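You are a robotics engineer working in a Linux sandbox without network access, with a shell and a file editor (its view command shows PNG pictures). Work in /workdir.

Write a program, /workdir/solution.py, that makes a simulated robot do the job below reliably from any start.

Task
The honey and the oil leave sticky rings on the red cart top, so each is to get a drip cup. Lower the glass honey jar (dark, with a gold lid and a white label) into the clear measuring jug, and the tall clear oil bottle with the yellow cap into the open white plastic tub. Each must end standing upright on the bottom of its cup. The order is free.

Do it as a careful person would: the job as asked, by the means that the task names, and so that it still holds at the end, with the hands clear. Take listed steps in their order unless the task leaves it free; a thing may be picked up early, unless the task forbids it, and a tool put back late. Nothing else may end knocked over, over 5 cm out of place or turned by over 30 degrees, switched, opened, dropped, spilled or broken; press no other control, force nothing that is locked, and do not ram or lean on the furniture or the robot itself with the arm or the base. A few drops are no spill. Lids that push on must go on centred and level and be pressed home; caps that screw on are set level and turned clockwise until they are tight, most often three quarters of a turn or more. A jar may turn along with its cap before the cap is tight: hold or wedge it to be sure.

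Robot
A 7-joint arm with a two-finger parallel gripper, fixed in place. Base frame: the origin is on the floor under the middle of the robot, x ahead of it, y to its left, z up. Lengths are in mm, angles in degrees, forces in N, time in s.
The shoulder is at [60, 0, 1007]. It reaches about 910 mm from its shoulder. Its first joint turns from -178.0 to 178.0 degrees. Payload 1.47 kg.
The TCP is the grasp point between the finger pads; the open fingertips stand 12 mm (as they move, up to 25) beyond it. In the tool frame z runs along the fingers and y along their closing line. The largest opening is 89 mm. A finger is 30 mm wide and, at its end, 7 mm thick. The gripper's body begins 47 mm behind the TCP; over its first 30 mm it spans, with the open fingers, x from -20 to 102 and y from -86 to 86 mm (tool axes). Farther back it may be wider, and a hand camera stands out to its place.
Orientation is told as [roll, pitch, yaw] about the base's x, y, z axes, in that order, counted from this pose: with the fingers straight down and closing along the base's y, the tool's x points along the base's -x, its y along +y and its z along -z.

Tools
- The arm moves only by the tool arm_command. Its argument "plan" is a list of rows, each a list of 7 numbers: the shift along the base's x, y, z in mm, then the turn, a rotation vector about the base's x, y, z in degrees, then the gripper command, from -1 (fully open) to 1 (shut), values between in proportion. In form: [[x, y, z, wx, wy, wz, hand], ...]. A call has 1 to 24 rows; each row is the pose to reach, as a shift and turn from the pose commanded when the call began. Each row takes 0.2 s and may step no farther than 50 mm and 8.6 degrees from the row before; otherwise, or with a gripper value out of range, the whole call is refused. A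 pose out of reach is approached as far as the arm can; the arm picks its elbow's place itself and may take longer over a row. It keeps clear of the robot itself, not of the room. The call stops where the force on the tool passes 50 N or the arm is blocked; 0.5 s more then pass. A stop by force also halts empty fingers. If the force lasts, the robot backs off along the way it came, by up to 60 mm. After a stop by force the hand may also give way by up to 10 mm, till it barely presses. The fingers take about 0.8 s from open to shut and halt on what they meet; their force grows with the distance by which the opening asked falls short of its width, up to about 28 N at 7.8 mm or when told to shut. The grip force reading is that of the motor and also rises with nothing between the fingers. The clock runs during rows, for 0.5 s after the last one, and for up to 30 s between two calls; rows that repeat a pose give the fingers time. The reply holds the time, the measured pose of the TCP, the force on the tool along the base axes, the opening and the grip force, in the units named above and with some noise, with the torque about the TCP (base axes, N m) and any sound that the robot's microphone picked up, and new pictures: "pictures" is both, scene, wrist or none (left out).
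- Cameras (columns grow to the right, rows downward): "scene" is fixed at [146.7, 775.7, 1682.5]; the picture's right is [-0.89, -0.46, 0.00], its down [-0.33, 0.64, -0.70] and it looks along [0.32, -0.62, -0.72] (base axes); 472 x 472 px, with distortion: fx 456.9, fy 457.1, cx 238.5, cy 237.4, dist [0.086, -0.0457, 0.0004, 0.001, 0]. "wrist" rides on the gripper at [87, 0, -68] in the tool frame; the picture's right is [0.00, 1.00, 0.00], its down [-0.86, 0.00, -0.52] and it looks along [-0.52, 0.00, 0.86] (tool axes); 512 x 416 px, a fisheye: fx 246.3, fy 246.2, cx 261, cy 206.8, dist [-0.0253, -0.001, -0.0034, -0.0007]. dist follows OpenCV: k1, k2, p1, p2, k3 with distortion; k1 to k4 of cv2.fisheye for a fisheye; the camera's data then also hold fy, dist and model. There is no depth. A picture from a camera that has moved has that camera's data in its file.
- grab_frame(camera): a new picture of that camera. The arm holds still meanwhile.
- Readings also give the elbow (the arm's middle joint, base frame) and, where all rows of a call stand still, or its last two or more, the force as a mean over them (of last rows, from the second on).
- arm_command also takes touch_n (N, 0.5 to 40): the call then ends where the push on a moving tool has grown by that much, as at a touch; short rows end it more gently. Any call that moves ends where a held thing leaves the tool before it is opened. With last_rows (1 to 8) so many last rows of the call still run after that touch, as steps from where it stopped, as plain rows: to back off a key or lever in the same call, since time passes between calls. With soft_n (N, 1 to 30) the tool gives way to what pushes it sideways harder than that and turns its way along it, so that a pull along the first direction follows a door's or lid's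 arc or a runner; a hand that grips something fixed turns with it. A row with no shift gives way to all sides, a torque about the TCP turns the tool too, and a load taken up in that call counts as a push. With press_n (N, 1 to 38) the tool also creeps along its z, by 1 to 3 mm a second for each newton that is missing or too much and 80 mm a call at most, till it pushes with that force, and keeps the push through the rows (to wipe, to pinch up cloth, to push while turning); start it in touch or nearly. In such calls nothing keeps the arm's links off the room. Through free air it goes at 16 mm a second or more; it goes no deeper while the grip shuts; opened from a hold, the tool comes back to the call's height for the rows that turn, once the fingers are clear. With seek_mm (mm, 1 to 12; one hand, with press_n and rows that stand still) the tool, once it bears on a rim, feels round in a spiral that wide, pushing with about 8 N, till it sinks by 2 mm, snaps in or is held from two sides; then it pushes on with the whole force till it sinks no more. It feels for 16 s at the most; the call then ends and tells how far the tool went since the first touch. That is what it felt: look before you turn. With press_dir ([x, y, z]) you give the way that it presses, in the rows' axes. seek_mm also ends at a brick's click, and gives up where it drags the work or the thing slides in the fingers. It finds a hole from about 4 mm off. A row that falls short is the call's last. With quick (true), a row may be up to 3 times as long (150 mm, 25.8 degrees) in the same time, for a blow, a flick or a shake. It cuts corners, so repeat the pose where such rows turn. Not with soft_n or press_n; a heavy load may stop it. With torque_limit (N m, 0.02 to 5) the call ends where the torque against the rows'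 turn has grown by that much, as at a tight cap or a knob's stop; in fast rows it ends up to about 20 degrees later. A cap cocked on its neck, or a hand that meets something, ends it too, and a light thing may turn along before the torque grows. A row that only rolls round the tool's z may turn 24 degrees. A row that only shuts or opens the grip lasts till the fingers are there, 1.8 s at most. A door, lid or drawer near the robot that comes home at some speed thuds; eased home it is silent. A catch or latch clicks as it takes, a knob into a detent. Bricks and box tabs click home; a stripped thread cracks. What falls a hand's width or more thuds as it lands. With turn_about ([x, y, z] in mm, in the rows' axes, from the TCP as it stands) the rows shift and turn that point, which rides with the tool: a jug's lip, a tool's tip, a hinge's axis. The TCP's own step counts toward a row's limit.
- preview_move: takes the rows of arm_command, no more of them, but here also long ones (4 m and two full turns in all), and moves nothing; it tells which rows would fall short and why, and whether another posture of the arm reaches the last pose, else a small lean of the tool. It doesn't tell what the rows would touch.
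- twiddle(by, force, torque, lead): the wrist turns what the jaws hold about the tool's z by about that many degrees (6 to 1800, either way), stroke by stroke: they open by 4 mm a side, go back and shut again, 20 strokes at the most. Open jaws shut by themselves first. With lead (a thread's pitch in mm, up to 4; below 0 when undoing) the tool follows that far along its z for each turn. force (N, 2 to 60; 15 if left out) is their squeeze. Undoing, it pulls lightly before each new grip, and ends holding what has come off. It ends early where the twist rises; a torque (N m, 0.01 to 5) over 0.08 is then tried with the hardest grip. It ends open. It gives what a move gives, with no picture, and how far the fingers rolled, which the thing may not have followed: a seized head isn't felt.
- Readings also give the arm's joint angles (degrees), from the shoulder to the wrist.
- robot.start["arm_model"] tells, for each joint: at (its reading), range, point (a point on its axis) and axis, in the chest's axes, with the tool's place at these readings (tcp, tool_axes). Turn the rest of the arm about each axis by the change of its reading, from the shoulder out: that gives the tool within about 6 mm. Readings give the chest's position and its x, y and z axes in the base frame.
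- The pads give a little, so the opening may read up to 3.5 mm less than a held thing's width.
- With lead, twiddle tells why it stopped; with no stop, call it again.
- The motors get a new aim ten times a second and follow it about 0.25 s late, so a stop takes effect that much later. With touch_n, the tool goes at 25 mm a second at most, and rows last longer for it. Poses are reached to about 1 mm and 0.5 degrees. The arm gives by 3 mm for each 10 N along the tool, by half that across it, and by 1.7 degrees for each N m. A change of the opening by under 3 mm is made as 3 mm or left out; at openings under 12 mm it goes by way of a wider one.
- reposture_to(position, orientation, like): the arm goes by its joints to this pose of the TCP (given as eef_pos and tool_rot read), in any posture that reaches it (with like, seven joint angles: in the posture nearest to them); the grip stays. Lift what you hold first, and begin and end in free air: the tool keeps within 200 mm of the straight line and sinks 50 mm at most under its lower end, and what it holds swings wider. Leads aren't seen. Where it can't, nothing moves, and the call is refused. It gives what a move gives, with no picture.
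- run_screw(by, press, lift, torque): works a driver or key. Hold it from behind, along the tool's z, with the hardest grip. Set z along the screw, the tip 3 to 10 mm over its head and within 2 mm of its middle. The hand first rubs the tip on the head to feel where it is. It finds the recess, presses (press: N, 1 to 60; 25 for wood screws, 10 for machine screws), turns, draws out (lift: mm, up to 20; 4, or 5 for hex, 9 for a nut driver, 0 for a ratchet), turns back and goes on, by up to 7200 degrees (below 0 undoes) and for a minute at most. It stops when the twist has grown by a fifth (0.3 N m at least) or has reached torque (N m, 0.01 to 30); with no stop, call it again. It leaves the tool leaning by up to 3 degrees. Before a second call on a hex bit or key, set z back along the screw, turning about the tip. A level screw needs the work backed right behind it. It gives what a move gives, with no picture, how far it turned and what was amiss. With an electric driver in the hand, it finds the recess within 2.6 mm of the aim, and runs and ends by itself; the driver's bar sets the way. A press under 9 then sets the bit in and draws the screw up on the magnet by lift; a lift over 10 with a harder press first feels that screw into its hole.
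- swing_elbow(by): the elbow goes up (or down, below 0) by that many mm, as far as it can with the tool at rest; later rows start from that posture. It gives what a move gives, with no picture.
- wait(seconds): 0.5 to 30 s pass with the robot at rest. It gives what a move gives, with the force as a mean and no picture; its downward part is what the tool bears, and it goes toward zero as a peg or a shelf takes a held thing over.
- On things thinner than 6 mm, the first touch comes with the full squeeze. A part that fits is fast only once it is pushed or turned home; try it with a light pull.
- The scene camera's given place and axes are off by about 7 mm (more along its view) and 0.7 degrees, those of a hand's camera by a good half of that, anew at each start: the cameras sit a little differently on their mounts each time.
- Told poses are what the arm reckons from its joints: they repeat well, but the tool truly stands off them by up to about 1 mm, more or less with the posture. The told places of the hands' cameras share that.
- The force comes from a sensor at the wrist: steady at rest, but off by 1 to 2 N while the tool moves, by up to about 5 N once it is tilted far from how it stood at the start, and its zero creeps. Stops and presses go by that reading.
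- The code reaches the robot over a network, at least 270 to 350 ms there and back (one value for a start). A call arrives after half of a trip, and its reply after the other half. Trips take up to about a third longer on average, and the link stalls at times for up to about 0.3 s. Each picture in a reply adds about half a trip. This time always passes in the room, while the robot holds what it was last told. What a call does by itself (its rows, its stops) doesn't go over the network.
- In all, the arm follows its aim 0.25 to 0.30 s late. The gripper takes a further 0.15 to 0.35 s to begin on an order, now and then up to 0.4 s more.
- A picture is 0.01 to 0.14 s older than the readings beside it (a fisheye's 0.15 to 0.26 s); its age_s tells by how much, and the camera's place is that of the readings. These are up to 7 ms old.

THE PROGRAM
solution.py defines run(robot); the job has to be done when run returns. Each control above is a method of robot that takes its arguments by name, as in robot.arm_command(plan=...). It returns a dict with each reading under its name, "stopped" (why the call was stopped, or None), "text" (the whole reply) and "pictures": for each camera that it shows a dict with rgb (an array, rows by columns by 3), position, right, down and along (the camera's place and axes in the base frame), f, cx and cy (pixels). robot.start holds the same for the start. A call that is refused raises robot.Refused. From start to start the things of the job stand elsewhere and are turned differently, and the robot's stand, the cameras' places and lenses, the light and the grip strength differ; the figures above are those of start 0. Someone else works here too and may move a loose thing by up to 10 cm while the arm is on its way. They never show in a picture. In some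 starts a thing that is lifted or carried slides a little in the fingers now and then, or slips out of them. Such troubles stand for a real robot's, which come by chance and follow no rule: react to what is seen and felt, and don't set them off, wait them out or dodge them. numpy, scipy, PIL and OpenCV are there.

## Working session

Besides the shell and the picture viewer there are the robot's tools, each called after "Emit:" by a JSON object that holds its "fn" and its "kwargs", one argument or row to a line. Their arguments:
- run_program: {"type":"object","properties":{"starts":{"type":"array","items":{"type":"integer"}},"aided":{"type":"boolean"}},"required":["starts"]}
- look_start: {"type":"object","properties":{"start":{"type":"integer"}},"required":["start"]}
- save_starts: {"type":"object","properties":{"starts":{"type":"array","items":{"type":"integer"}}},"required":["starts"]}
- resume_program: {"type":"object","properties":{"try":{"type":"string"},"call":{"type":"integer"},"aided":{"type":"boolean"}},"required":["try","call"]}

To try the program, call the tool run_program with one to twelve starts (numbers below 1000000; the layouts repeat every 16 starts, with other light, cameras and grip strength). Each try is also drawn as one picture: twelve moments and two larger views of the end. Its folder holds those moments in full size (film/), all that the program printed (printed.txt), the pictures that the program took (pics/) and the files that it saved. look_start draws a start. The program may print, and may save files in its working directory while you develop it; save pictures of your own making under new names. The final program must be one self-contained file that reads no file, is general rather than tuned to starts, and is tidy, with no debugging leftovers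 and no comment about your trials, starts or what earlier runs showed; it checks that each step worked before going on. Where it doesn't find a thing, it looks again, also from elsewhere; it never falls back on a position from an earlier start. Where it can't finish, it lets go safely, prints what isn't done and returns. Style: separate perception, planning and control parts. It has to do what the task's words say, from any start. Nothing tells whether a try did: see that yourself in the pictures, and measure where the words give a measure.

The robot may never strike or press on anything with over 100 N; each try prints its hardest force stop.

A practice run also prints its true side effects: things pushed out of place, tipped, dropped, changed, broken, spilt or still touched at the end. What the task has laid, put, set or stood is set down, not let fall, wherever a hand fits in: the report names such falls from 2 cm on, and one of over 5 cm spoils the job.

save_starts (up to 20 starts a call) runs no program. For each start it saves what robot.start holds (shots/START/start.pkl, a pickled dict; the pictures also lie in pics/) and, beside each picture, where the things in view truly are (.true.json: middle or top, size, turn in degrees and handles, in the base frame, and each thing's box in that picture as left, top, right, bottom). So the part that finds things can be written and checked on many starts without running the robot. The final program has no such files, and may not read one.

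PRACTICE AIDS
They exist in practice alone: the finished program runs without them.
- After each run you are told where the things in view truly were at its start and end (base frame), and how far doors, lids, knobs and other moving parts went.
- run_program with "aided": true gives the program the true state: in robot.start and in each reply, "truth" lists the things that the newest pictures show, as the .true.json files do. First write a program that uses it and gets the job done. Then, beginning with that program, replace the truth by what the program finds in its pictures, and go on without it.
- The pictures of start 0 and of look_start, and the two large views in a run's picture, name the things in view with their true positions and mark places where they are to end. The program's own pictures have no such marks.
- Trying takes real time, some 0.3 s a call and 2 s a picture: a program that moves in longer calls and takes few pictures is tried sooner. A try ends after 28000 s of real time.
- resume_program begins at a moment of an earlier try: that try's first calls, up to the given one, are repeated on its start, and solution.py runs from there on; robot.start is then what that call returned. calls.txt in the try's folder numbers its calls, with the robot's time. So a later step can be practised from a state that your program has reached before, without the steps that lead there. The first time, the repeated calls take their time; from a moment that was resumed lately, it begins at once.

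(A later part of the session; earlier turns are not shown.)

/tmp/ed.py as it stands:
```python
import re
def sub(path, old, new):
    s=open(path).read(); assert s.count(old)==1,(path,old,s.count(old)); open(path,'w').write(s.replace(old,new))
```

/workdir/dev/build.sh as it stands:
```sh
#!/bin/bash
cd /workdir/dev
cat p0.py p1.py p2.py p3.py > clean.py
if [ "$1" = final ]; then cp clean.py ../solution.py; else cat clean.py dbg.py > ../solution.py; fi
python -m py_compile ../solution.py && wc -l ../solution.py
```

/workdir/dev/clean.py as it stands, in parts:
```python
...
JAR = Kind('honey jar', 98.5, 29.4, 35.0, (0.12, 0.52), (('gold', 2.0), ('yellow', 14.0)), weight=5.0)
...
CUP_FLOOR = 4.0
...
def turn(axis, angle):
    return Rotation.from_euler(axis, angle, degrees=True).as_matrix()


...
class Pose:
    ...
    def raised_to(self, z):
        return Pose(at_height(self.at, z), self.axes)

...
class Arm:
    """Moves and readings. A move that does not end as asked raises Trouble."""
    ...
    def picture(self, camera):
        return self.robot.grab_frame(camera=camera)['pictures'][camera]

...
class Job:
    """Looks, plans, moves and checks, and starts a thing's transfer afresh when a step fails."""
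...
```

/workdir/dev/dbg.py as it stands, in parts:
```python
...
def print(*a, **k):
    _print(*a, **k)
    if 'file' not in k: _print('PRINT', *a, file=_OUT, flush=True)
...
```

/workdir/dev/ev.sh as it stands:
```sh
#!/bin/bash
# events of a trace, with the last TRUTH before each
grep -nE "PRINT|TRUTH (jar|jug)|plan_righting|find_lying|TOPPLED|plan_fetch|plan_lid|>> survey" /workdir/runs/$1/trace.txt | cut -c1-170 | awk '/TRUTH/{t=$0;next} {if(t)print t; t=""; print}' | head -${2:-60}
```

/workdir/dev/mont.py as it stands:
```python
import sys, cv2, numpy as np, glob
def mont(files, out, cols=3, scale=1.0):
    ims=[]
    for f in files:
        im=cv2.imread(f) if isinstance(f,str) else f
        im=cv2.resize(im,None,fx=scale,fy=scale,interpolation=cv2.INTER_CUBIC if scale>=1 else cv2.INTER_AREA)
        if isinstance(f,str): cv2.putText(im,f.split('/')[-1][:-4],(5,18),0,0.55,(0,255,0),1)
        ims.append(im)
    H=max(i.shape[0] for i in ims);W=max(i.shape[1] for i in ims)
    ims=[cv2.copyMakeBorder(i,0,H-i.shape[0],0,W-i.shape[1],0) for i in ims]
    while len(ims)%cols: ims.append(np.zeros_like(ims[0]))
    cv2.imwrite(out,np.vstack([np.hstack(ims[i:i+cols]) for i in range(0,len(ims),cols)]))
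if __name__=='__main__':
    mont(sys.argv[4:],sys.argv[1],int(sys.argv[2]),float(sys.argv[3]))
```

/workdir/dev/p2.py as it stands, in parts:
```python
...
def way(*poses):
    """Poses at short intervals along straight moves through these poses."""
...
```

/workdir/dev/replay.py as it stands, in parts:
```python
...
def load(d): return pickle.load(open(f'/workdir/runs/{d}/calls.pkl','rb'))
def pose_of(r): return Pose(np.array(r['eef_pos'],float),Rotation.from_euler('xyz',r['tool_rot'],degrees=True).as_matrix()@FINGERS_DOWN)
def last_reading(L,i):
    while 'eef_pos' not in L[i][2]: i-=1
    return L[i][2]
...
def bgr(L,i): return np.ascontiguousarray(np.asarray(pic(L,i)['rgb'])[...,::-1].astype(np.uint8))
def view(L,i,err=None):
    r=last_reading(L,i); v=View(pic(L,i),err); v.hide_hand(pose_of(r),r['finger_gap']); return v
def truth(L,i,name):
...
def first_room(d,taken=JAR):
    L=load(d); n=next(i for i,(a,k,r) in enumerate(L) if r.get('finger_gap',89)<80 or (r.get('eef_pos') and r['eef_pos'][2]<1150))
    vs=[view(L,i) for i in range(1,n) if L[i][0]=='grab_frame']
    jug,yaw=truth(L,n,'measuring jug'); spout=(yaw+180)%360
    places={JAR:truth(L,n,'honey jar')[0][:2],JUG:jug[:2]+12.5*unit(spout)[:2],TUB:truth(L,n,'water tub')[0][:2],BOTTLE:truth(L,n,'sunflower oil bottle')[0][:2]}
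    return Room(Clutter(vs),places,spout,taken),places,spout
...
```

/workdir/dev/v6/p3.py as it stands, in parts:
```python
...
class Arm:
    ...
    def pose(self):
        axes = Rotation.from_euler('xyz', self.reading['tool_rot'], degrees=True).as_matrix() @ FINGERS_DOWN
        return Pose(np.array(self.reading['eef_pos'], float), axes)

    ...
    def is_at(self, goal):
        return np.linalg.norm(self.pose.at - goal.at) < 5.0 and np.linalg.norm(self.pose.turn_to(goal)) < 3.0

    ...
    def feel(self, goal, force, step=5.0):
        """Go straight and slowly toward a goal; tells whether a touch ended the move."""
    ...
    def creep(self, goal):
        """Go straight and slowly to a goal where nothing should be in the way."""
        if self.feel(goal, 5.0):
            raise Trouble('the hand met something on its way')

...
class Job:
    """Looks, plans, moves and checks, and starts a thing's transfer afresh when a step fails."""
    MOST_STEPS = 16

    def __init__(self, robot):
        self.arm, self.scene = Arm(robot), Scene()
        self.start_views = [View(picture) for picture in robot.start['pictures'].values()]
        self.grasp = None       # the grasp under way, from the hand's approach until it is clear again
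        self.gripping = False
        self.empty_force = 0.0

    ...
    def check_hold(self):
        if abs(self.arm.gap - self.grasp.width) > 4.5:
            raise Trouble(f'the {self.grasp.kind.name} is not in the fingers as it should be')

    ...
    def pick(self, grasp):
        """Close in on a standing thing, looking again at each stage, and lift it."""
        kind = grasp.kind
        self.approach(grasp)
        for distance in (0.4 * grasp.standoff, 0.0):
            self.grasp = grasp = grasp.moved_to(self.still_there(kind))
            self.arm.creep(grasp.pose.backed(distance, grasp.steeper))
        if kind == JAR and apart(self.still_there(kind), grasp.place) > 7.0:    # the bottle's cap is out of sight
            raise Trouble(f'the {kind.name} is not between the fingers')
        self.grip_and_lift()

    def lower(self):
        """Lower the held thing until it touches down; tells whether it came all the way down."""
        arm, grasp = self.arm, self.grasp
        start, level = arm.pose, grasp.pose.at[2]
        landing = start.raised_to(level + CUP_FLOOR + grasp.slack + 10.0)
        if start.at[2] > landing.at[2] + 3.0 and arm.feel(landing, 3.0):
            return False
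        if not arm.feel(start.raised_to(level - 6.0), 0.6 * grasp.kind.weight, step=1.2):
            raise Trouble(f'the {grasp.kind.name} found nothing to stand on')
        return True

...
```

View /workdir/runs/035_start309/inhand.png

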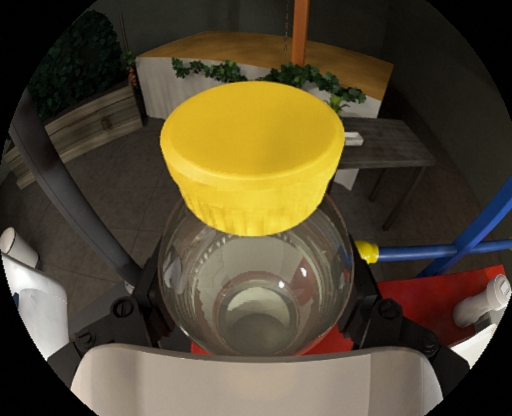

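```bash
cd /workdir; sed -i "s/# the bottle's cap is out of sight/# the bottle's cap is seen edge-on/" dev/p3.py; dev/build.sh
```

```text
1373 ../solution.py
```

Emit:
{"fn": "run_program", "kwargs": {
  "starts": [312,313,314,315,316,317,318,319]
}}

```text
start 312: the program ran to its end; ended at 403 s after 180 calls; force stops 0; side effects: none; picture: runs/036_start312/film.png
truly, at the start (base frame, mm): honey jar middle [601.0, -152.0, 908.0], turned -143.0 degrees; measuring jug middle [473.0, 110.0, 932.0], turned 41.0 degrees; sunflower oil bottle middle [384.0, 455.0, 993.0], turned 45.0 degrees; water tub middle [262.0, 313.0, 910.0], turned -95.0 degrees; ladle middle [694.0, 102.0, 1046.0], turned -95.0 degrees; yellow oil cap middle [384.0, 455.0, 1122.0], turned 45.0 degrees; thermostat dial middle [666.0, 52.0, 933.0], turned to 0.0 degrees (shut 0.0, open 240.0); lid middle [601.0, -152.0, 952.0], turned -143.0 degrees
truly, at the end (base frame, mm): honey jar middle [457.0, 96.0, 912.0], turned -50.0 degrees; measuring jug middle [473.0, 110.0, 932.0], turned 41.0 degrees; sunflower oil bottle middle [255.0, 320.0, 997.0], turned 119.0 degrees; water tub middle [260.0, 315.0, 910.0], turned -94.0 degrees; yellow oil cap middle [255.0, 320.0, 1125.0], turned 119.0 degrees
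truly, parts that move: thermostat dial turns from 0 (shut) to 240 (open) degrees: 0 at the start, 0 to 0 on the way, 0 at the end; griddle power switch turns from -14 (shut) to 14 (open) degrees: -14 at the start, -14 to -14 on the way, -14 at the end
Starting afresh with the honey jar: the honey jar does not hang freely in the hand.
Starting afresh with the oil bottle: the oil bottle met something on its way down.
The honey jar stands in the measuring jug.
The oil bottle stands in the white tub.

start 313: the program ran to its end; ended at 232 s after 107 calls; force stops 0; side effects: none; picture: runs/036_start313/film.png
truly, at the start (base frame, mm): honey jar middle [578.0, -148.0, 908.0], turned 56.0 degrees; measuring jug middle [398.0, 149.0, 932.0], turned 67.0 degrees; sunflower oil bottle middle [354.0, 401.0, 993.0], turned -120.0 degrees; water tub middle [216.0, 250.0, 910.0], turned 110.0 degrees; yellow oil cap middle [354.0, 401.0, 1122.0], turned -120.0 degrees
truly, at the end (base frame, mm): honey jar middle [389.0, 130.0, 912.0], turned -13.0 degrees; measuring jug middle [398.0, 149.0, 932.0], turned 67.0 degrees; sunflower oil bottle middle [214.0, 252.0, 997.0], turned -54.0 degrees; water tub middle [216.0, 249.0, 910.0], turned 110.0 degrees; yellow oil cap middle [214.0, 252.0, 1125.0], turned -54.0 degrees
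truly, parts that move: thermostat dial turns from 0 (shut) to 240 (open) degrees: 0 at the start, 0 to 0 on the way, 0 at the end; griddle power switch turns from -14 (shut) to 14 (open) degrees: -14 at the start, -14 to -14 on the way, -14 at the end
The honey jar stands in the measuring jug.
The oil bottle stands in the white tub.

start 314: the program ran to its end; ended at 787 s after 384 calls; force stops 0; side effects: none; picture: runs/036_start314/film.png
truly, at the start (base frame, mm): honey jar middle [648.0, -158.0, 908.0], turned 149.0 degrees; measuring jug middle [458.0, 155.0, 932.0], turned 56.0 degrees; sunflower oil bottle middle [482.0, 575.0, 993.0], turned -164.0 degrees; water tub middle [349.0, 412.0, 910.0], turned -106.0 degrees
truly, at the end (base frame, mm): honey jar middle [450.0, 140.0, 912.0], turned -66.0 degrees; measuring jug middle [458.0, 155.0, 932.0], turned 56.0 degrees; sunflower oil bottle middle [348.0, 413.0, 997.0], turned -132.0 degrees; water tub middle [349.0, 412.0, 910.0], turned -106.0 degrees; yellow oil cap middle [348.0, 413.0, 1125.0], turned -132.0 degrees
truly, parts that move: griddle power switch turns from -14 (shut) to 14 (open) degrees: -14 at the start, -14 to -14 on the way, -14 at the end; thermostat dial turns from 0 (shut) to 240 (open) degrees: 0 at the start, 0 to 0 on the way, 0 at the end
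Starting afresh with the honey jar: the honey jar does not hang freely in the hand.
Starting afresh with the honey jar: the honey jar does not hang freely in the hand.
Starting afresh with the honey jar: the honey jar does not hang freely in the hand.
Starting afresh with the honey jar: the arm fell short of its goal.
Starting afresh with the honey jar: the honey jar does not hang freely in the hand.
The honey jar stands in the measuring jug.
The oil bottle stands in the white tub.

start 315: the program ran to its end; ended at 377 s after 180 calls; force stops 0; side effects: none; picture: runs/036_start315/film.png
truly, at the start (base frame, mm): honey jar middle [400.0, -654.0, 908.0], turned -126.0 degrees; measuring jug middle [337.0, -200.0, 932.0], turned 11.0 degrees; sunflower oil bottle middle [634.0, 25.0, 993.0], turned -149.0 degrees; water tub middle [341.0, -11.0, 910.0], turned -95.0 degrees; yellow oil cap middle [634.0, 25.0, 1122.0], turned -149.0 degrees; paper tray middle [704.0, -147.0, 981.0], turned -86.0 degrees; paper tray middle [704.0, -147.0, 979.0], turned -86.0 degrees; paper tray middle [704.0, -147.0, 977.0], turned -86.0 degrees; paper tray middle [704.0, -147.0, 975.0], turned -86.0 degrees; paper tray middle [704.0, -147.0, 973.0], turned -86.0 degrees; paper tray middle [704.0, -147.0, 971.0], turned -86.0 degrees; paper tray pack middle [704.0, -147.0, 940.0], turned -86.0 degrees
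truly, at the end (base frame, mm): honey jar middle [320.0, -205.0, 912.0], turned -22.0 degrees; measuring jug middle [337.0, -200.0, 932.0], turned 11.0 degrees; sunflower oil bottle middle [346.0, 3.0, 997.0], turned -91.0 degrees; water tub middle [343.0, -4.0, 910.0], turned -94.0 degrees; yellow oil cap middle [346.0, 3.0, 1125.0], turned -91.0 degrees
truly, parts that move: griddle power switch turns from -14 (shut) to 14 (open) degrees: -14 at the start, -14 to -14 on the way, -14 at the end; thermostat dial turns from 0 (shut) to 240 (open) degrees: 0 at the start, 0 to 0 on the way, 0 at the end
Starting afresh with the oil bottle: the oil bottle met something on its way down.
The honey jar stands in the measuring jug.
The oil bottle stands in the white tub.

start 316: the program ran to its end; ended at 219 s after 104 calls; force stops 0; side effects: none; picture: runs/036_start316/film.png
truly, at the start (base frame, mm): honey jar middle [590.0, -62.0, 908.0], turned 158.0 degrees; measuring jug middle [368.0, 203.0, 932.0], turned 70.0 degrees; sunflower oil bottle middle [428.0, 496.0, 993.0], turned -106.0 degrees; water tub middle [243.0, 355.0, 910.0], turned 46.0 degrees; yellow oil cap middle [428.0, 496.0, 1122.0], turned -106.0 degrees; lid middle [590.0, -62.0, 952.0], turned 158.0 degrees; ladle middle [694.0, 102.0, 1046.0], turned -95.0 degrees
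truly, at the end (base frame, mm): honey jar middle [363.0, 184.0, 912.0], turned -80.0 degrees; measuring jug middle [368.0, 203.0, 932.0], turned 70.0 degrees; sunflower oil bottle middle [243.0, 355.0, 997.0], turned -9.0 degrees; water tub middle [244.0, 355.0, 910.0], turned 46.0 degrees; yellow oil cap middle [243.0, 355.0, 1125.0], turned -9.0 degrees; lid middle [363.0, 184.0, 956.0], turned -80.0 degrees
truly, parts that move: thermostat dial turns from 0 (shut) to 240 (open) degrees: 0 at the start, 0 to 0 on the way, 0 at the end; griddle power switch turns from -14 (shut) to 14 (open) degrees: -14 at the start, -14 to -14 on the way, -14 at the end
The honey jar stands in the measuring jug.
The oil bottle stands in the white tub.

start 317: the program ran to its end; ended at 286 s after 140 calls; force stops 0; side effects: none; picture: runs/036_start317/film.png
truly, at the start (base frame, mm): honey jar middle [542.0, -59.0, 908.0], turned 38.0 degrees; measuring jug middle [433.0, 101.0, 932.0], turned -116.0 degrees; sunflower oil bottle middle [441.0, 515.0, 993.0], turned -152.0 degrees; water tub middle [319.0, 309.0, 910.0], turned 117.0 degrees; yellow oil cap middle [441.0, 515.0, 1122.0], turned -152.0 degrees
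truly, at the end (base frame, mm): honey jar middle [445.0, 120.0, 912.0], turned 138.0 degrees; measuring jug middle [433.0, 101.0, 932.0], turned -116.0 degrees; sunflower oil bottle middle [320.0, 310.0, 997.0], turned -95.0 degrees; water tub middle [319.0, 309.0, 910.0], turned 117.0 degrees; yellow oil cap middle [320.0, 310.0, 1125.0], turned -95.0 degrees
truly, parts that move: thermostat dial turns from 0 (shut) to 240 (open) degrees: 0 at the start, 0 to 0 on the way, 0 at the end; griddle power switch turns from -14 (shut) to 14 (open) degrees: -14 at the start, -14 to -14 on the way, -14 at the end
The honey jar stands in the measuring jug.
The oil bottle stands in the white tub.

start 318: the program ran to its end; ended at 308 s after 143 calls; force stops 0; side effects: none; picture: runs/036_start318/film.png
truly, at the start (base frame, mm): honey jar middle [694.0, -85.0, 908.0], turned 31.0 degrees; measuring jug middle [359.0, 152.0, 932.0], turned 128.0 degrees; sunflower oil bottle middle [382.0, 569.0, 993.0], turned -96.0 degrees; water tub middle [218.0, 314.0, 910.0], turned 48.0 degrees; ladle middle [659.0, 137.0, 1046.0], turned -95.0 degrees
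truly, at the end (base frame, mm): honey jar middle [371.0, 137.0, 912.0], turned -167.0 degrees; measuring jug middle [359.0, 152.0, 932.0], turned 128.0 degrees; sunflower oil bottle middle [220.0, 313.0, 997.0], turned -19.0 degrees; water tub middle [218.0, 313.0, 910.0], turned 48.0 degrees; yellow oil cap middle [220.0, 313.0, 1125.0], turned -19.0 degrees
truly, parts that move: thermostat dial turns from 0 (shut) to 240 (open) degrees: 0 at the start, 0 to 0 on the way, 0 at the end; griddle power switch turns from -14 (shut) to 14 (open) degrees: -14 at the start, -14 to -14 on the way, -14 at the end
The honey jar stands in the measuring jug.
The oil bottle stands in the white tub.

start 319: the program ran to its end; ended at 293 s after 140 calls; force stops 0; side effects: none; picture: runs/036_start319/film.png
truly, at the start (base frame, mm): honey jar middle [571.0, 26.0, 908.0], turned 115.0 degrees; measuring jug middle [377.0, 151.0, 932.0], turned -106.0 degrees; sunflower oil bottle middle [395.0, 455.0, 993.0], turned -171.0 degrees; water tub middle [274.0, 346.0, 910.0], turned 36.0 degrees; lid middle [571.0, 26.0, 952.0], turned 115.0 degrees; ladle middle [695.0, 101.0, 1046.0], turned -95.0 degrees; yellow oil cap middle [395.0, 455.0, 1122.0], turned -171.0 degrees
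truly, at the end (base frame, mm): honey jar middle [380.0, 169.0, 912.0], turned -128.0 degrees; measuring jug middle [377.0, 151.0, 932.0], turned -106.0 degrees; sunflower oil bottle middle [269.0, 351.0, 997.0], turned -90.0 degrees; water tub middle [274.0, 347.0, 910.0], turned 36.0 degrees; yellow oil cap middle [269.0, 351.0, 1125.0], turned -90.0 degrees; lid middle [380.0, 169.0, 956.0], turned -128.0 degrees
truly, parts that move: thermostat dial turns from 0 (shut) to 240 (open) degrees: 0 at the start, 0 to 0 on the way, 0 at the end; griddle power switch turns from -14 (shut) to 14 (open) degrees: -14 at the start, -14 to -14 on the way, -14 at the end
The honey jar stands in the measuring jug.
The oil bottle stands in the white tub.
```

```bash
cd /workdir; cat > dev/x_held.py <<'EOF'

_hoist = Job.hoist; _lower = Job.lower; _set = Arm.set_fingers
def _hoist2(self, goal):
    _hoist(self, goal); self.arm.picture('wrist')
def _lower2(self):
    self.arm.picture('wrist'); return _lower(self)
def _set2(self, gap):
    _set(self, gap)
    if gap == 0: self.picture('wrist')
Job.hoist = _hoist2; Job.lower = _lower2; Arm.set_fingers = _set2
_stand = Job.stand_in_cup
Job.stand_in_cup = lambda self, kind: kind == JAR or _stand(self, kind)
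EOF
cat dev/clean.py dev/dbg.py dev/x_held.py > solution.py
```

```text
(no output)
```

Emit:
{"fn": "run_program", "kwargs": {
  "starts": [308,312,315,319,232,314],
  "aided": true
}}

```text
start 308: the program ran to its end; ended at 334 s after 158 calls; force stops 0; side effects: none; picture: runs/037_start308/film.png
truly, at the start (base frame, mm): honey jar middle [753.0, -74.0, 908.0], turned 48.0 degrees; measuring jug middle [357.0, 171.0, 932.0], turned -131.0 degrees; sunflower oil bottle middle [409.0, 452.0, 993.0], turned -92.0 degrees; water tub middle [261.0, 347.0, 910.0], turned -165.0 degrees; yellow oil cap middle [409.0, 452.0, 1122.0], turned -92.0 degrees
truly, at the end (base frame, mm): honey jar middle [753.0, -74.0, 908.0], turned 48.0 degrees; measuring jug middle [357.0, 171.0, 932.0], turned -131.0 degrees; sunflower oil bottle middle [260.0, 348.0, 997.0], turned 16.0 degrees; water tub middle [261.0, 348.0, 910.0], turned -165.0 degrees; yellow oil cap middle [260.0, 348.0, 1125.0], turned 16.0 degrees
Starting afresh with the oil bottle: the oil bottle met something on its way down.
Starting afresh with the oil bottle: the oil bottle met something on its way down.
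The honey jar stands in the measuring jug.
The oil bottle stands in the white tub.

start 312: the program ran to its end; ended at 312 s after 164 calls; force stops 0; side effects: none; picture: runs/037_start312/film.png
truly, at the start (base frame, mm): honey jar middle [601.0, -152.0, 908.0], turned -143.0 degrees; measuring jug middle [473.0, 110.0, 932.0], turned 41.0 degrees; sunflower oil bottle middle [384.0, 455.0, 993.0], turned 45.0 degrees; water tub middle [262.0, 313.0, 910.0], turned -95.0 degrees; ladle middle [694.0, 102.0, 1046.0], turned -95.0 degrees; yellow oil cap middle [384.0, 455.0, 1122.0], turned 45.0 degrees; thermostat dial middle [666.0, 52.0, 933.0], turned to 0.0 degrees (shut 0.0, open 240.0); lid middle [601.0, -152.0, 952.0], turned -143.0 degrees
truly, at the end (base frame, mm): honey jar middle [601.0, -152.0, 908.0], turned -143.0 degrees; measuring jug middle [473.0, 110.0, 932.0], turned 41.0 degrees; sunflower oil bottle middle [258.0, 319.0, 997.0], turned 89.0 degrees; water tub middle [262.0, 313.0, 910.0], turned -94.0 degrees; yellow oil cap middle [258.0, 319.0, 1125.0], turned 89.0 degrees
truly, parts that move: thermostat dial turns from 0 (shut) to 240 (open) degrees: 0 at the start, 0 to 0 on the way, 0 at the end
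Starting afresh with the oil bottle: the oil bottle does not hang freely in the hand.
Starting afresh with the oil bottle: the oil bottle does not hang freely in the hand.
Starting afresh with the oil bottle: the oil bottle does not hang freely in the hand.
The honey jar stands in the measuring jug.
The oil bottle stands in the white tub.

start 315: the program ran to its end; ended at 125 s after 61 calls; force stops 0; side effects: none; picture: runs/037_start315/film.png
truly, at the start (base frame, mm): honey jar middle [400.0, -654.0, 908.0], turned -126.0 degrees; measuring jug middle [337.0, -200.0, 932.0], turned 11.0 degrees; sunflower oil bottle middle [634.0, 25.0, 993.0], turned -149.0 degrees; water tub middle [341.0, -11.0, 910.0], turned -95.0 degrees; yellow oil cap middle [634.0, 25.0, 1122.0], turned -149.0 degrees; paper tray middle [704.0, -147.0, 981.0], turned -86.0 degrees; paper tray middle [704.0, -147.0, 979.0], turned -86.0 degrees; paper tray middle [704.0, -147.0, 977.0], turned -86.0 degrees; paper tray middle [704.0, -147.0, 975.0], turned -86.0 degrees; paper tray middle [704.0, -147.0, 973.0], turned -86.0 degrees; paper tray middle [704.0, -147.0, 971.0], turned -86.0 degrees; paper tray pack middle [704.0, -147.0, 940.0], turned -86.0 degrees
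truly, at the end (base frame, mm): honey jar middle [400.0, -654.0, 908.0], turned -126.0 degrees; measuring jug middle [337.0, -200.0, 932.0], turned 11.0 degrees; sunflower oil bottle middle [342.0, -16.0, 997.0], turned -88.0 degrees; water tub middle [341.0, -11.0, 910.0], turned -95.0 degrees; yellow oil cap middle [342.0, -16.0, 1125.0], turned -88.0 degrees
The honey jar stands in the measuring jug.
The oil bottle stands in the white tub.

start 319: the program ran to its end; ended at 129 s after 62 calls; force stops 0; side effects: none; picture: runs/037_start319/film.png
truly, at the start (base frame, mm): honey jar middle [571.0, 26.0, 908.0], turned 115.0 degrees; measuring jug middle [377.0, 151.0, 932.0], turned -106.0 degrees; sunflower oil bottle middle [395.0, 455.0, 993.0], turned -171.0 degrees; water tub middle [274.0, 346.0, 910.0], turned 36.0 degrees; lid middle [571.0, 26.0, 952.0], turned 115.0 degrees; ladle middle [695.0, 101.0, 1046.0], turned -95.0 degrees; yellow oil cap middle [395.0, 455.0, 1122.0], turned -171.0 degrees
truly, at the end (base frame, mm): honey jar middle [571.0, 26.0, 908.0], turned 115.0 degrees; measuring jug middle [377.0, 151.0, 932.0], turned -106.0 degrees; sunflower oil bottle middle [271.0, 350.0, 997.0], turned -90.0 degrees; water tub middle [274.0, 346.0, 910.0], turned 36.0 degrees; yellow oil cap middle [271.0, 350.0, 1125.0], turned -90.0 degrees
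truly, parts that move: thermostat dial turns from 0 (shut) to 240 (open) degrees: 0 at the start, 0 to 0 on the way, 0 at the end
The honey jar stands in the measuring jug.
The oil bottle stands in the white tub.

start 232: the program ran to its end; ended at 134 s after 62 calls; force stops 0; side effects: none; picture: runs/037_start232/film.png
truly, at the start (base frame, mm): honey jar middle [601.0, -152.0, 908.0], turned -143.0 degrees; measuring jug middle [473.0, 110.0, 932.0], turned 41.0 degrees; sunflower oil bottle middle [384.0, 455.0, 993.0], turned 45.0 degrees; water tub middle [262.0, 313.0, 910.0], turned -95.0 degrees; yellow oil cap middle [384.0, 455.0, 1122.0], turned 45.0 degrees
truly, at the end (base frame, mm): honey jar middle [601.0, -152.0, 908.0], turned -143.0 degrees; measuring jug middle [473.0, 110.0, 932.0], turned 41.0 degrees; sunflower oil bottle middle [258.0, 318.0, 997.0], turned 119.0 degrees; water tub middle [262.0, 314.0, 910.0], turned -94.0 degrees; yellow oil cap middle [258.0, 318.0, 1125.0], turned 119.0 degrees
truly, parts that move: thermostat dial turns from 0 (shut) to 240 (open) degrees: 0 at the start, 0 to 0 on the way, 0 at the end
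The honey jar stands in the measuring jug.
The oil bottle stands in the white tub.

start 314: the program ran to its end; ended at 171 s after 83 calls; force stops 0; side effects: none; picture: runs/037_start314/film.png
truly, at the start (base frame, mm): honey jar middle [648.0, -158.0, 908.0], turned 149.0 degrees; measuring jug middle [458.0, 155.0, 932.0], turned 56.0 degrees; sunflower oil bottle middle [482.0, 575.0, 993.0], turned -164.0 degrees; water tub middle [349.0, 412.0, 910.0], turned -106.0 degrees
truly, at the end (base frame, mm): honey jar middle [648.0, -158.0, 908.0], turned 149.0 degrees; measuring jug middle [458.0, 155.0, 932.0], turned 56.0 degrees; sunflower oil bottle middle [350.0, 414.0, 997.0], turned -124.0 degrees; water tub middle [349.0, 412.0, 910.0], turned -106.0 degrees; yellow oil cap middle [350.0, 414.0, 1125.0], turned -124.0 degrees
Starting afresh with the oil bottle: the hand met something on its way.
The honey jar stands in the measuring jug.
The oil bottle stands in the white tub.
```

```bash
cd /workdir/dev; cat > t33.py <<'EOF'
from replay import *
import glob,os
ims=[]
for d in sorted(glob.glob('/workdir/runs/037_start*')):
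    b=os.path.basename(d); L=load(b); print(b)
    for i,(n,k,r) in enumerate(L):
        if n!='grab_frame': continue
        q=last_reading(L,i); p=pose_of(q)
        if not(p.lean>60 and 72<q['finger_gap']<81): continue
        T={t['name']:np.array(t['centre']) for t in r.get('truth',[]) or []}
        h=turn('z',p.heading); rel=lambda nm: np.round((T[nm]-p.at)@h).astype(int) if nm in T else None
        print('  ',i,int(p.at[2]),q['finger_gap'],rel('sunflower oil bottle'),rel('yellow oil cap'))
        im=cv2.resize(bgr(L,i),None,fx=.4,fy=.4); cv2.putText(im,f'{b[-3:]}:{i}',(2,14),0,.5,(0,255,0)); ims.append(im)
ims+= [ims[0]*0]*(-len(ims)%6)
cv2.imwrite('/workdir/w/t33.png',np.vstack([np.hstack(ims[i:i+6]) for i in range(0,len(ims),6)]))
EOF
python t33.py; grep -B7 "met something on its way\." ../runs/037_start314/trace.txt | cut -c1-200
```

```text
037_start232
   41 1032 76.3 [  5  -1 -40] [ 6  0 89]
   46 1192 76.0 [  6   0 -41] [ 6  0 88]
   49 1191 74.9 [  6   0 -48] [ 2  1 81]
037_start308
   41 1033 77.2 [  6   0 -41] [ 7 -1 88]
   46 1191 76.8 [  7  -1 -41] [ 8  0 88]
   49 1192 76.8 [  6   0 -40] [ 7  0 88]
   56 1190 75.2 [  6   0 -48] [ 7  0 81]
   88 1033 75.2 [  6   0 -41] [ 6 -1 88]
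   93 1193 74.8 [  7   0 -41] [ 6  0 88]
   96 1193 74.8 [  7   1 -43] [ 4  0 86]
   103 1192 74.8 [  7   0 -49] [ 1  0 80]
   134 1033 75.2 [  6   0 -41] [ 6 -1 88]
   139 1192 74.8 [  6   0 -40] [ 7 -1 88]
   142 1192 74.8 [  6   0 -40] [ 5  0 88]
037_start312
   41 1033 76.3 [  9  -1 -40] [ 9 -1 89]
   73 1033 75.2 [  8  -1 -40] [ 8 -1 89]
   106 1032 74.9 [  8  -1 -40] [ 8 -1 89]
   142 1033 75.2 [  9   0 -40] [ 9  0 89]
   147 1192 74.9 [  8  -1 -39] [10 -1 90]
   149 1193 74.9 [  9   0 -49] [ 7 -1 80]
037_start314
   62 1033 76.8 [  5   0 -40] [ 5  0 89]
   67 1192 75.7 [  5   1 -44] [ 5  1 84]
   69 1192 75.7 [  4  -1 -44] [ 4 -1 85]
037_start315
   39 1033 77.2 [  6   0 -40] [ 6  0 89]
   44 1191 77.2 [  6   0 -44] [ 6  0 84]
   47 1193 76.8 [  4   0 -51] [ 5  0 78]
037_start319
   41 1031 75.6 [  8  -1 -39] [ 8 -1 90]
   46 1194 75.2 [  8  -1 -39] [ 8 -1 90]
   49 1192 75.2 [  7  -1 -39] [ 6  0 90]
<< approach -> None 
   #35 grab_frame {'camera': 'wrist'}
<< confirm  oil bottle  -> True [482.9 576.4] last [483.  576.4] q=0.86 d=0.83 n=6
   #36 arm_command n=23 t=65.0 p=[457.0, 541.0, 1096.9] F=[-1.1, -0.1, 0.0] gap=88.8 q=[41, 12, 16, 121, 10, -23, -12] ez=1283 
   #37 grab_frame {'camera': 'wrist'}
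<< confirm  oil bottle  -> True [483.9 577.4] last [483.6 577.3] q=0.93 d=0.60 n=7
   #38 arm_command n=16 t=70.0 p=[479.7, 571.4, 1033.1] F=[-1.4, -0.4, -0.1] gap=88.8 q=[42, 25, 16, 114, 9, -29, -13] ez=1252 stopped in row 16: the force on the tool changed by as much as was ask
PRINT Starting afresh with the oil bottle: the hand met something on its way.
```

View /workdir/w/t33.png

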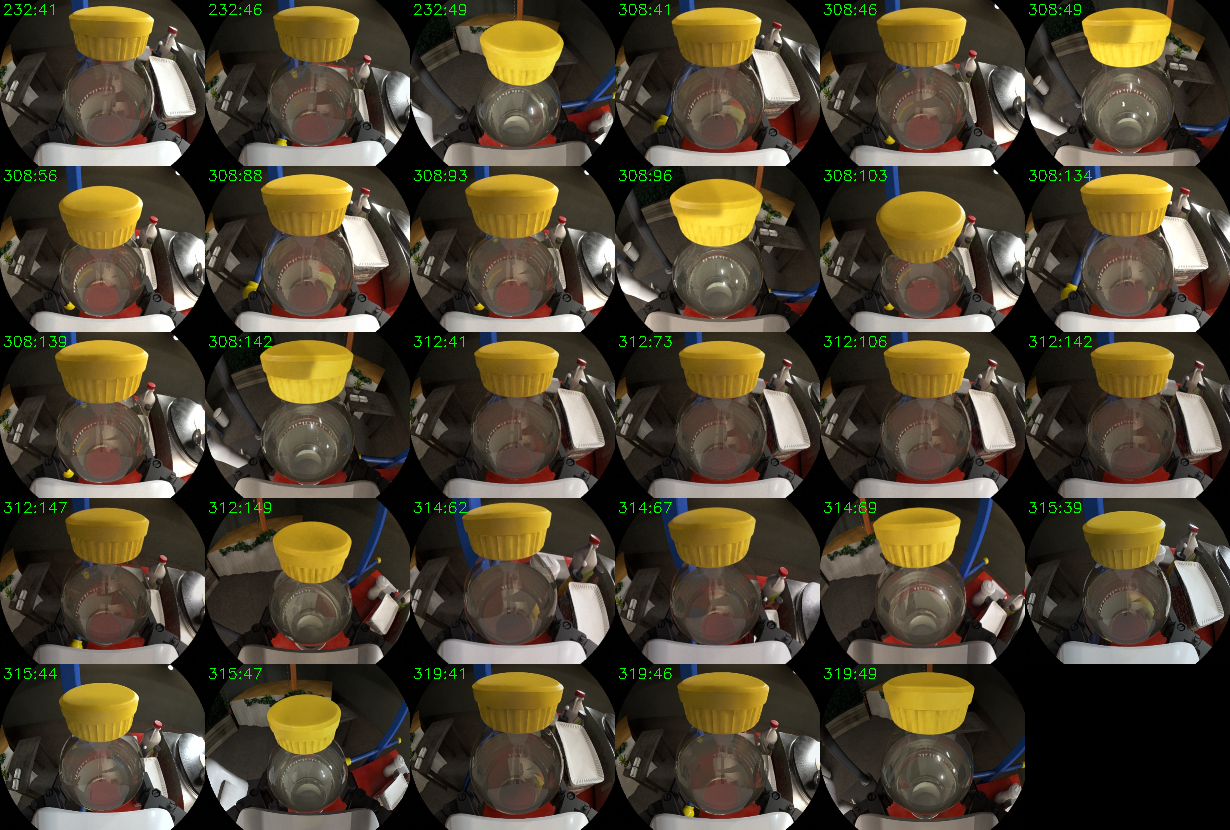

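```bash
cd /workdir; for d in 036_start312 036_start315 037_start308; do echo $d; grep -B6 "way down" runs/$d/trace.txt | grep "#" | grep -v grab | sed -E 's/ t=[0-9.]+//; s/q=\[[^]]*\] ez=[0-9]*//' | cut -c1-130; done; echo; dev/ev.sh 036_start314 | cut -c1-140; grep -B5 "fell short" runs/036_start314/trace.txt | cut -c1-170
```

```text
036_start312
   #121 arm_command n=17 p=[264.6, 309.0, 1192.5] F=[1.2, -0.4, -9.9] gap=76.0  
   #122 swing_elbow n=0 p=[264.4, 309.0, 1193.0] F=[1.2, -0.3, -9.5] gap=76.0  
   #123 arm_command n=21 p=[264.3, 309.1, 1129.3] F=[0.8, -0.1, -9.7] gap=74.9  stopped in row 15: the force on the tool changed b
   #124 arm_command n=5 p=[265.2, 307.6, 1194.0] F=[1.0, -0.2, -9.7] gap=74.9  
036_start315
   #124 arm_command n=18 p=[340.1, -16.5, 1192.8] F=[0.4, 0.3, -8.9] gap=77.2  
   #125 swing_elbow n=0 p=[340.3, -16.2, 1192.3] F=[0.1, 0.5, -9.2] gap=77.2  
   #126 arm_command n=21 p=[339.3, -16.2, 1156.7] F=[0.0, 0.5, -8.7] gap=76.8  stopped in row 9: the force on the tool changed by 
   #127 arm_command n=3 p=[340.0, -17.1, 1192.4] F=[0.0, 0.4, -9.1] gap=76.8  
037_start308
   #50 arm_command n=21 p=[267.2, 344.6, 1096.3] F=[-2.1, 2.9, -8.9] gap=76.4  stopped in row 21: the force on the tool changed by
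   #51 arm_command n=7 p=[268.6, 343.7, 1193.2] F=[-1.6, 3.0, -8.8] gap=76.4  
   #97 arm_command n=21 p=[268.5, 344.2, 1135.6] F=[-1.9, 3.1, -8.9] gap=74.8  stopped in row 14: the force on the tool changed by
   #98 arm_command n=5 p=[266.9, 343.2, 1191.5] F=[-2.4, 3.3, -9.2] gap=74.8  

6:>> survey  (white tub measuring jug oil bottle honey jar)
50:<< plan_lid_grasp  [ 648.6 -158.5] [450.5 143.2] 236.0 -> (None -inf) 
51:<< plan_fetch (Grasp([ 648.6 -158.5] sw=0 lean=45) ([620. -80.]) 30.0)
109:<< plan_lid_grasp  [619.7 -81.2] [450.5 142.9] 236.0 -> (Grasp([619.7 -81.2] sw=-120 lean=0) 30.0) 
129:PRINT Starting afresh with the honey jar: the honey jar does not hang freely in the hand.
155:<< find_lying_jar (   ) [619.9 -80.7] 220.0 -> ([ 689.9 -128.2] 324.0) 
162:<< find_lying_jar (  ) [ 689.9 -128.2] 60.0 -> ([ 684.9 -125.7] 320.0) 
164:<< plan_righting  [ 684.9 -125.7] 320.0 -> (Grasp([ 684.9 -125.7] sw=-28 lean=20) Grasp([580. -40.] sw=-84 lean=20)) 
205:<< find_lying_jar (   ) [579.7 -40.1] 220.0 -> ([579.7 -40.1] 268.0) 
212:<< find_lying_jar (  ) [579.7 -40.1] 60.0 -> ([579.7 -40.1] 268.0) 
214:<< plan_righting  [579.7 -40.1] 268.0 -> (Grasp([579.7 -40.1] sw=-86 lean=-25) Grasp([580. -40.] sw=30 lean=65)) 
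228:PRINT Starting afresh with the honey jar: the honey jar does not hang freely in the hand.
255:<< find_lying_jar (   ) [579.8 -40.7] 220.0 -> ([579.8 -43.2] 268.0) 
262:<< find_lying_jar (  ) [579.8 -43.2] 60.0 -> ([579.8 -43.2] 268.0) 
264:<< plan_righting  [579.8 -43.2] 268.0 -> (Grasp([579.8 -43.2] sw=-85 lean=-25) Grasp([580. -40.] sw=30 lean=65)) 
276:PRINT Starting afresh with the honey jar: the honey jar does not hang freely in the hand.
303:<< find_lying_jar (   ) [579.9 -43. ] 220.0 -> ([582.4 -43. ] 264.0) 
310:<< find_lying_jar (  ) [582.4 -43. ] 60.0 -> ([579.9 -43. ] 268.0) 
312:<< plan_righting  [579.9 -43. ] 268.0 -> (Grasp([579.9 -43. ] sw=-86 lean=-25) Grasp([580. -40.] sw=30 lean=65)) 
368:<< plan_lid_grasp  [590.7 -35.2] [450.4 143.4] 236.0 -> (Grasp([590.7 -35.2] sw=-120 lean=0) 12.1) 
369:<< plan_fetch (Grasp([590.7 -35.2] sw=0 lean=45) ([620. -80.]) 30.0)
391:PRINT Starting afresh with the honey jar: the arm fell short of its goal.
430:<< plan_lid_grasp  [631.6 -83.2] [450.4 143.5] 236.0 -> (Grasp([631.6 -83.2] sw=-120 lean=0) 30.0) 
450:PRINT Starting afresh with the honey jar: the honey jar does not hang freely in the hand.
487:<< plan_lid_grasp  [636.6 -89.8] [450.3 143.5] 236.0 -> (Grasp([636.6 -89.8] sw=-120 lean=0) 30.0) 
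601:PRINT The honey jar stands in the measuring jug.
602:PRINT The oil bottle stands in the white tub.
   #253 wait n=0 t=507.1 p=[587.0, -34.8, 942.4] F=[0.6, 0.9, -4.4] gap=67.2 q=[-3, -2, -1, 148, 0, -11, 0] ez=1302 
   #254 arm_command n=1 t=508.2 p=[587.3, -34.7, 943.8] F=[0.6, 0.7, -4.3] gap=67.2 q=[-3, -2, -1, 147, 0, -10, 0] ez=1302 
   #255 arm_command n=6 t=510.3 p=[616.9, -77.0, 943.6] F=[1.1, 2.7, -4.7] gap=67.2 q=[-7, 3, -1, 140, 0, -8, 0] ez=1296 
   #256 arm_command n=2 t=512.1 p=[616.7, -80.6, 947.5] F=[-0.7, 1.8, 5.2] gap=63.6 q=[-3, 3, -5, 140, 1, -8, -1] ez=1297 
   #257 arm_command n=2 t=513.4 p=[617.0, -80.7, 947.6] F=[-3.1, 1.2, 10.4] gap=63.6 q=[-3, 3, -5, 140, 1, -9, -1] ez=1297 
PRINT Starting afresh with the honey jar: the arm fell short of its goal.
```

```bash
cd /workdir/dev; cat > /tmp/e1.py <<'EOF'
import sys; sys.path.insert(0,'/tmp')
from ed import sub
sub('p3.py','''        """Go straight and slowly to a goal where nothing should be in the way."""
        if self.feel(goal, 5.0):''','''        """Go straight and slowly to a goal; nothing should be in the way before it."""
        if self.feel(goal, 5.0) and not self.is_at(goal):''')
sub('p3.py','''    def lower(self):
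        """Lower the held thing until it touches down; tells whether it came all the way down."""
        arm, grasp = self.arm, self.grasp
        start, level = arm.pose, grasp.pose.at[2]
        landing = start.raised_to(level + CUP_FLOOR + grasp.slack + 10.0)
        if start.at[2] > landing.at[2] + 3.0 and arm.feel(landing, 3.0):
            return False
        if not arm.feel(start.raised_to(level - 6.0), 0.6 * grasp.kind.weight, step=1.2):
''','''    def comes_to_rest(self, goal, force, step):
        """Lower the held thing toward a goal; tells whether it meets something on the way.

        A slide in the fingers feels like a touch too, but only a touch comes again at the same height.
        """
        touched_at = np.inf
        while self.arm.feel(goal, force, step):
            self.check_hold()
            if self.arm.pose.at[2] > touched_at - 4.0:
                return True
            touched_at = self.arm.pose.at[2]
        return False

    def lower(self):
        """Lower the held thing until it touches down; tells whether it came all the way down."""
        start, grasp = self.arm.pose, self.grasp
        level = grasp.pose.at[2]
        landing = start.raised_to(level + CUP_FLOOR + grasp.slack + 10.0)
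        if start.at[2] > landing.at[2] + 3.0 and self.comes_to_rest(landing, 3.0, 5.0):
            return False
        if not self.comes_to_rest(start.raised_to(level - 8.0), 0.6 * grasp.kind.weight, 1.2):
''')
sub('p3.py','MOST_STEPS = 16','MOST_STEPS = 24')
EOF
python /tmp/e1.py; ./build.sh
```

```text
1386 ../solution.py
```

Emit:
{"fn": "run_program", "kwargs": {
  "starts": [320,321,322,323,324,325,326,327]
}}

```text
start 320: the program ran to its end; ended at 303 s after 146 calls; force stops 0; side effects: none; picture: runs/038_start320/film.png
truly, at the start (base frame, mm): honey jar middle [598.0, 50.0, 908.0], turned -99.0 degrees; measuring jug middle [405.0, 105.0, 932.0], turned 145.0 degrees; sunflower oil bottle middle [457.0, 594.0, 993.0], turned -123.0 degrees; water tub middle [400.0, 371.0, 910.0], turned -144.0 degrees; yellow oil cap middle [457.0, 594.0, 1122.0], turned -123.0 degrees
truly, at the end (base frame, mm): honey jar middle [420.0, 94.0, 912.0], turned -96.0 degrees; measuring jug middle [405.0, 105.0, 932.0], turned 145.0 degrees; sunflower oil bottle middle [399.0, 372.0, 997.0], turned -87.0 degrees; water tub middle [400.0, 371.0, 910.0], turned -144.0 degrees; yellow oil cap middle [399.0, 372.0, 1125.0], turned -87.0 degrees; lid middle [420.0, 94.0, 956.0], turned -96.0 degrees
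truly, parts that move: thermostat dial turns from 0 (shut) to 240 (open) degrees: 0 at the start, 0 to 0 on the way, 0 at the end; griddle power switch turns from -14 (shut) to 14 (open) degrees: -14 at the start, -14 to -14 on the way, -14 at the end
The honey jar stands in the measuring jug.
The oil bottle stands in the white tub.

start 321: the program ran to its end; ended at 299 s after 145 calls; force stops 0; side effects: none; picture: runs/038_start321/film.png
truly, at the start (base frame, mm): honey jar middle [517.0, 11.0, 908.0], turned 7.0 degrees; measuring jug middle [369.0, 85.0, 932.0], turned -151.0 degrees; sunflower oil bottle middle [355.0, 545.0, 993.0], turned 10.0 degrees; water tub middle [300.0, 352.0, 910.0], turned -41.0 degrees; yellow oil cap middle [355.0, 545.0, 1122.0], turned 10.0 degrees
truly, at the end (base frame, mm): measuring jug middle [369.0, 85.0, 932.0], turned -151.0 degrees; sunflower oil bottle middle [297.0, 355.0, 997.0], turned 72.0 degrees; water tub middle [300.0, 351.0, 910.0], turned -41.0 degrees; yellow oil cap middle [297.0, 355.0, 1125.0], turned 72.0 degrees; lid middle [385.0, 95.0, 956.0], turned 67.0 degrees
truly, parts that move: thermostat dial turns from 0 (shut) to 240 (open) degrees: 0 at the start, 0 to 0 on the way, 0 at the end; griddle power switch turns from -14 (shut) to 14 (open) degrees: -14 at the start, -14 to -14 on the way, -14 at the end; right cart cupboard door turns from 0 (shut) to 108 (open) degrees: 0 at the start, 0 to 0 on the way, 0 at the end
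Starting afresh with the honey jar: the honey jar is not in the fingers as it should be.
The honey jar stands in the measuring jug.
The oil bottle stands in the white tub.

start 322: the program ran to its end; ended at 287 s after 140 calls; force stops 0; side effects: none; picture: runs/038_start322/film.png
truly, at the start (base frame, mm): honey jar middle [539.0, -127.0, 908.0], turned -61.0 degrees; measuring jug middle [428.0, 104.0, 932.0], turned 71.0 degrees; sunflower oil bottle middle [409.0, 492.0, 993.0], turned 164.0 degrees; water tub middle [194.0, 264.0, 910.0], turned -20.0 degrees; yellow oil cap middle [409.0, 492.0, 1122.0], turned 164.0 degrees
truly, at the end (base frame, mm): measuring jug middle [428.0, 104.0, 932.0], turned 71.0 degrees; sunflower oil bottle middle [195.0, 263.0, 997.0], turned -125.0 degrees; water tub middle [194.0, 264.0, 910.0], turned -20.0 degrees; yellow oil cap middle [195.0, 263.0, 1125.0], turned -125.0 degrees
truly, parts that move: thermostat dial turns from 0 (shut) to 240 (open) degrees: 0 at the start, 0 to 0 on the way, 0 at the end; griddle power switch turns from -14 (shut) to 14 (open) degrees: -14 at the start, -14 to -14 on the way, -14 at the end; right cart cupboard door turns from 0 (shut) to 108 (open) degrees: 0 at the start, 0 to 0 on the way, 0 at the end
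The honey jar stands in the measuring jug.
The oil bottle stands in the white tub.

start 323: the program ran to its end; ended at 305 s after 145 calls; force stops 0; side effects: none; picture: runs/038_start323/film.png
truly, at the start (base frame, mm): honey jar middle [698.0, -54.0, 908.0], turned -155.0 degrees; measuring jug middle [434.0, 175.0, 932.0], turned 119.0 degrees; sunflower oil bottle middle [439.0, 501.0, 993.0], turned 35.0 degrees; water tub middle [291.0, 335.0, 910.0], turned -7.0 degrees; yellow oil cap middle [439.0, 501.0, 1122.0], turned 35.0 degrees
truly, at the end (base frame, mm): honey jar middle [443.0, 157.0, 912.0], turned -1.0 degrees; measuring jug middle [434.0, 175.0, 932.0], turned 119.0 degrees; sunflower oil bottle middle [290.0, 336.0, 997.0], turned 99.0 degrees; water tub middle [292.0, 335.0, 910.0], turned -7.0 degrees; yellow oil cap middle [290.0, 336.0, 1125.0], turned 99.0 degrees
truly, parts that move: griddle power switch turns from -14 (shut) to 14 (open) degrees: -14 at the start, -14 to -14 on the way, -14 at the end; thermostat dial turns from 0 (shut) to 240 (open) degrees: 0 at the start, 0 to 0 on the way, 0 at the end
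The honey jar stands in the measuring jug.
The oil bottle stands in the white tub.

start 324: the program ran to its end; ended at 299 s after 147 calls; force stops 0; side effects: none; picture: runs/038_start324/film.png
truly, at the start (base frame, mm): honey jar middle [753.0, -74.0, 908.0], turned 48.0 degrees; measuring jug middle [357.0, 171.0, 932.0], turned -131.0 degrees; sunflower oil bottle middle [409.0, 452.0, 993.0], turned -92.0 degrees; water tub middle [261.0, 347.0, 910.0], turned -165.0 degrees; yellow oil cap middle [409.0, 452.0, 1122.0], turned -92.0 degrees
truly, at the end (base frame, mm): honey jar middle [369.0, 187.0, 912.0], turned 127.0 degrees; measuring jug middle [357.0, 171.0, 932.0], turned -131.0 degrees; sunflower oil bottle middle [260.0, 347.0, 997.0], turned 13.0 degrees; water tub middle [261.0, 347.0, 910.0], turned -165.0 degrees; yellow oil cap middle [260.0, 347.0, 1125.0], turned 13.0 degrees; lid middle [369.0, 187.0, 956.0], turned 127.0 degrees
truly, parts that move: griddle power switch turns from -14 (shut) to 14 (open) degrees: -14 at the start, -14 to -14 on the way, -14 at the end; thermostat dial turns from 0 (shut) to 240 (open) degrees: 0 at the start, 0 to 0 on the way, 0 at the end
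Starting afresh with the honey jar: the arm fell short of its goal.
The honey jar stands in the measuring jug.
The oil bottle stands in the white tub.

start 325: the program ran to its end; ended at 292 s after 143 calls; force stops 0; side effects: none; picture: runs/038_start325/film.png
truly, at the start (base frame, mm): honey jar middle [552.0, 4.0, 908.0], turned -156.0 degrees; measuring jug middle [357.0, 121.0, 932.0], turned 168.0 degrees; sunflower oil bottle middle [355.0, 486.0, 993.0], turned 12.0 degrees; water tub middle [221.0, 292.0, 910.0], turned 74.0 degrees; yellow oil cap middle [355.0, 486.0, 1122.0], turned 12.0 degrees; ladle middle [659.0, 137.0, 1046.0], turned -95.0 degrees; paper tray middle [531.0, 465.0, 981.0], turned -41.0 degrees; paper tray middle [531.0, 465.0, 979.0], turned -41.0 degrees; paper tray middle [531.0, 465.0, 977.0], turned -41.0 degrees; paper tray middle [531.0, 465.0, 973.0], turned -41.0 degrees; paper tray middle [531.0, 465.0, 971.0], turned -41.0 degrees; lid middle [552.0, 4.0, 952.0], turned -156.0 degrees
truly, at the end (base frame, mm): honey jar middle [376.0, 117.0, 912.0], turned -124.0 degrees; measuring jug middle [357.0, 121.0, 932.0], turned 168.0 degrees; sunflower oil bottle middle [221.0, 293.0, 997.0], turned 91.0 degrees; water tub middle [221.0, 292.0, 910.0], turned 74.0 degrees; yellow oil cap middle [221.0, 293.0, 1125.0], turned 91.0 degrees
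truly, parts that move: thermostat dial turns from 0 (shut) to 240 (open) degrees: 0 at the start, 0 to 0 on the way, 0 at the end; griddle power switch turns from -14 (shut) to 14 (open) degrees: -14 at the start, -14 to -14 on the way, -14 at the end
The honey jar stands in the measuring jug.
The oil bottle stands in the white tub.

start 326: the program ran to its end; ended at 291 s after 142 calls; force stops 0; side effects: none; picture: runs/038_start326/film.png
truly, at the start (base frame, mm): honey jar middle [574.0, 89.0, 908.0], turned -3.0 degrees; measuring jug middle [414.0, 175.0, 932.0], turned 42.0 degrees; sunflower oil bottle middle [437.0, 526.0, 993.0], turned -146.0 degrees; water tub middle [283.0, 290.0, 910.0], turned -117.0 degrees; yellow oil cap middle [437.0, 526.0, 1122.0], turned -146.0 degrees
truly, at the end (base frame, mm): honey jar middle [401.0, 162.0, 912.0], turned 73.0 degrees; measuring jug middle [414.0, 175.0, 932.0], turned 42.0 degrees; sunflower oil bottle middle [283.0, 290.0, 997.0], turned -86.0 degrees; water tub middle [282.0, 291.0, 910.0], turned -117.0 degrees; yellow oil cap middle [283.0, 290.0, 1125.0], turned -86.0 degrees; lid middle [401.0, 162.0, 956.0], turned 73.0 degrees
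truly, parts that move: thermostat dial turns from 0 (shut) to 240 (open) degrees: 0 at the start, 0 to 0 on the way, 0 at the end; griddle power switch turns from -14 (shut) to 14 (open) degrees: -14 at the start, -14 to -14 on the way, -14 at the end
The honey jar stands in the measuring jug.
The oil bottle stands in the white tub.

start 327: the program ran to its end; ended at 280 s after 139 calls; force stops 0; side effects: none; picture: runs/038_start327/film.png
truly, at the start (base frame, mm): honey jar middle [548.0, -50.0, 908.0], turned -10.0 degrees; measuring jug middle [460.0, 204.0, 932.0], turned 115.0 degrees; sunflower oil bottle middle [445.0, 550.0, 993.0], turned -59.0 degrees; water tub middle [351.0, 391.0, 910.0], turned -4.0 degrees; yellow oil cap middle [445.0, 550.0, 1122.0], turned -59.0 degrees
truly, at the end (base frame, mm): honey jar middle [470.0, 189.0, 912.0], turned 139.0 degrees; measuring jug middle [460.0, 204.0, 932.0], turned 115.0 degrees; sunflower oil bottle middle [351.0, 393.0, 997.0], turned -11.0 degrees; water tub middle [351.0, 392.0, 910.0], turned -4.0 degrees; yellow oil cap middle [351.0, 393.0, 1125.0], turned -11.0 degrees
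truly, parts that move: thermostat dial turns from 0 (shut) to 240 (open) degrees: 0 at the start, 0 to 0 on the way, 0 at the end; griddle power switch turns from -14 (shut) to 14 (open) degrees: -14 at the start, -14 to -14 on the way, -14 at the end; right cart cupboard door turns from 0 (shut) to 108 (open) degrees: 0 at the start, 0 to 0 on the way, 0 at the end
The honey jar stands in the measuring jug.
The oil bottle stands in the white tub.
```

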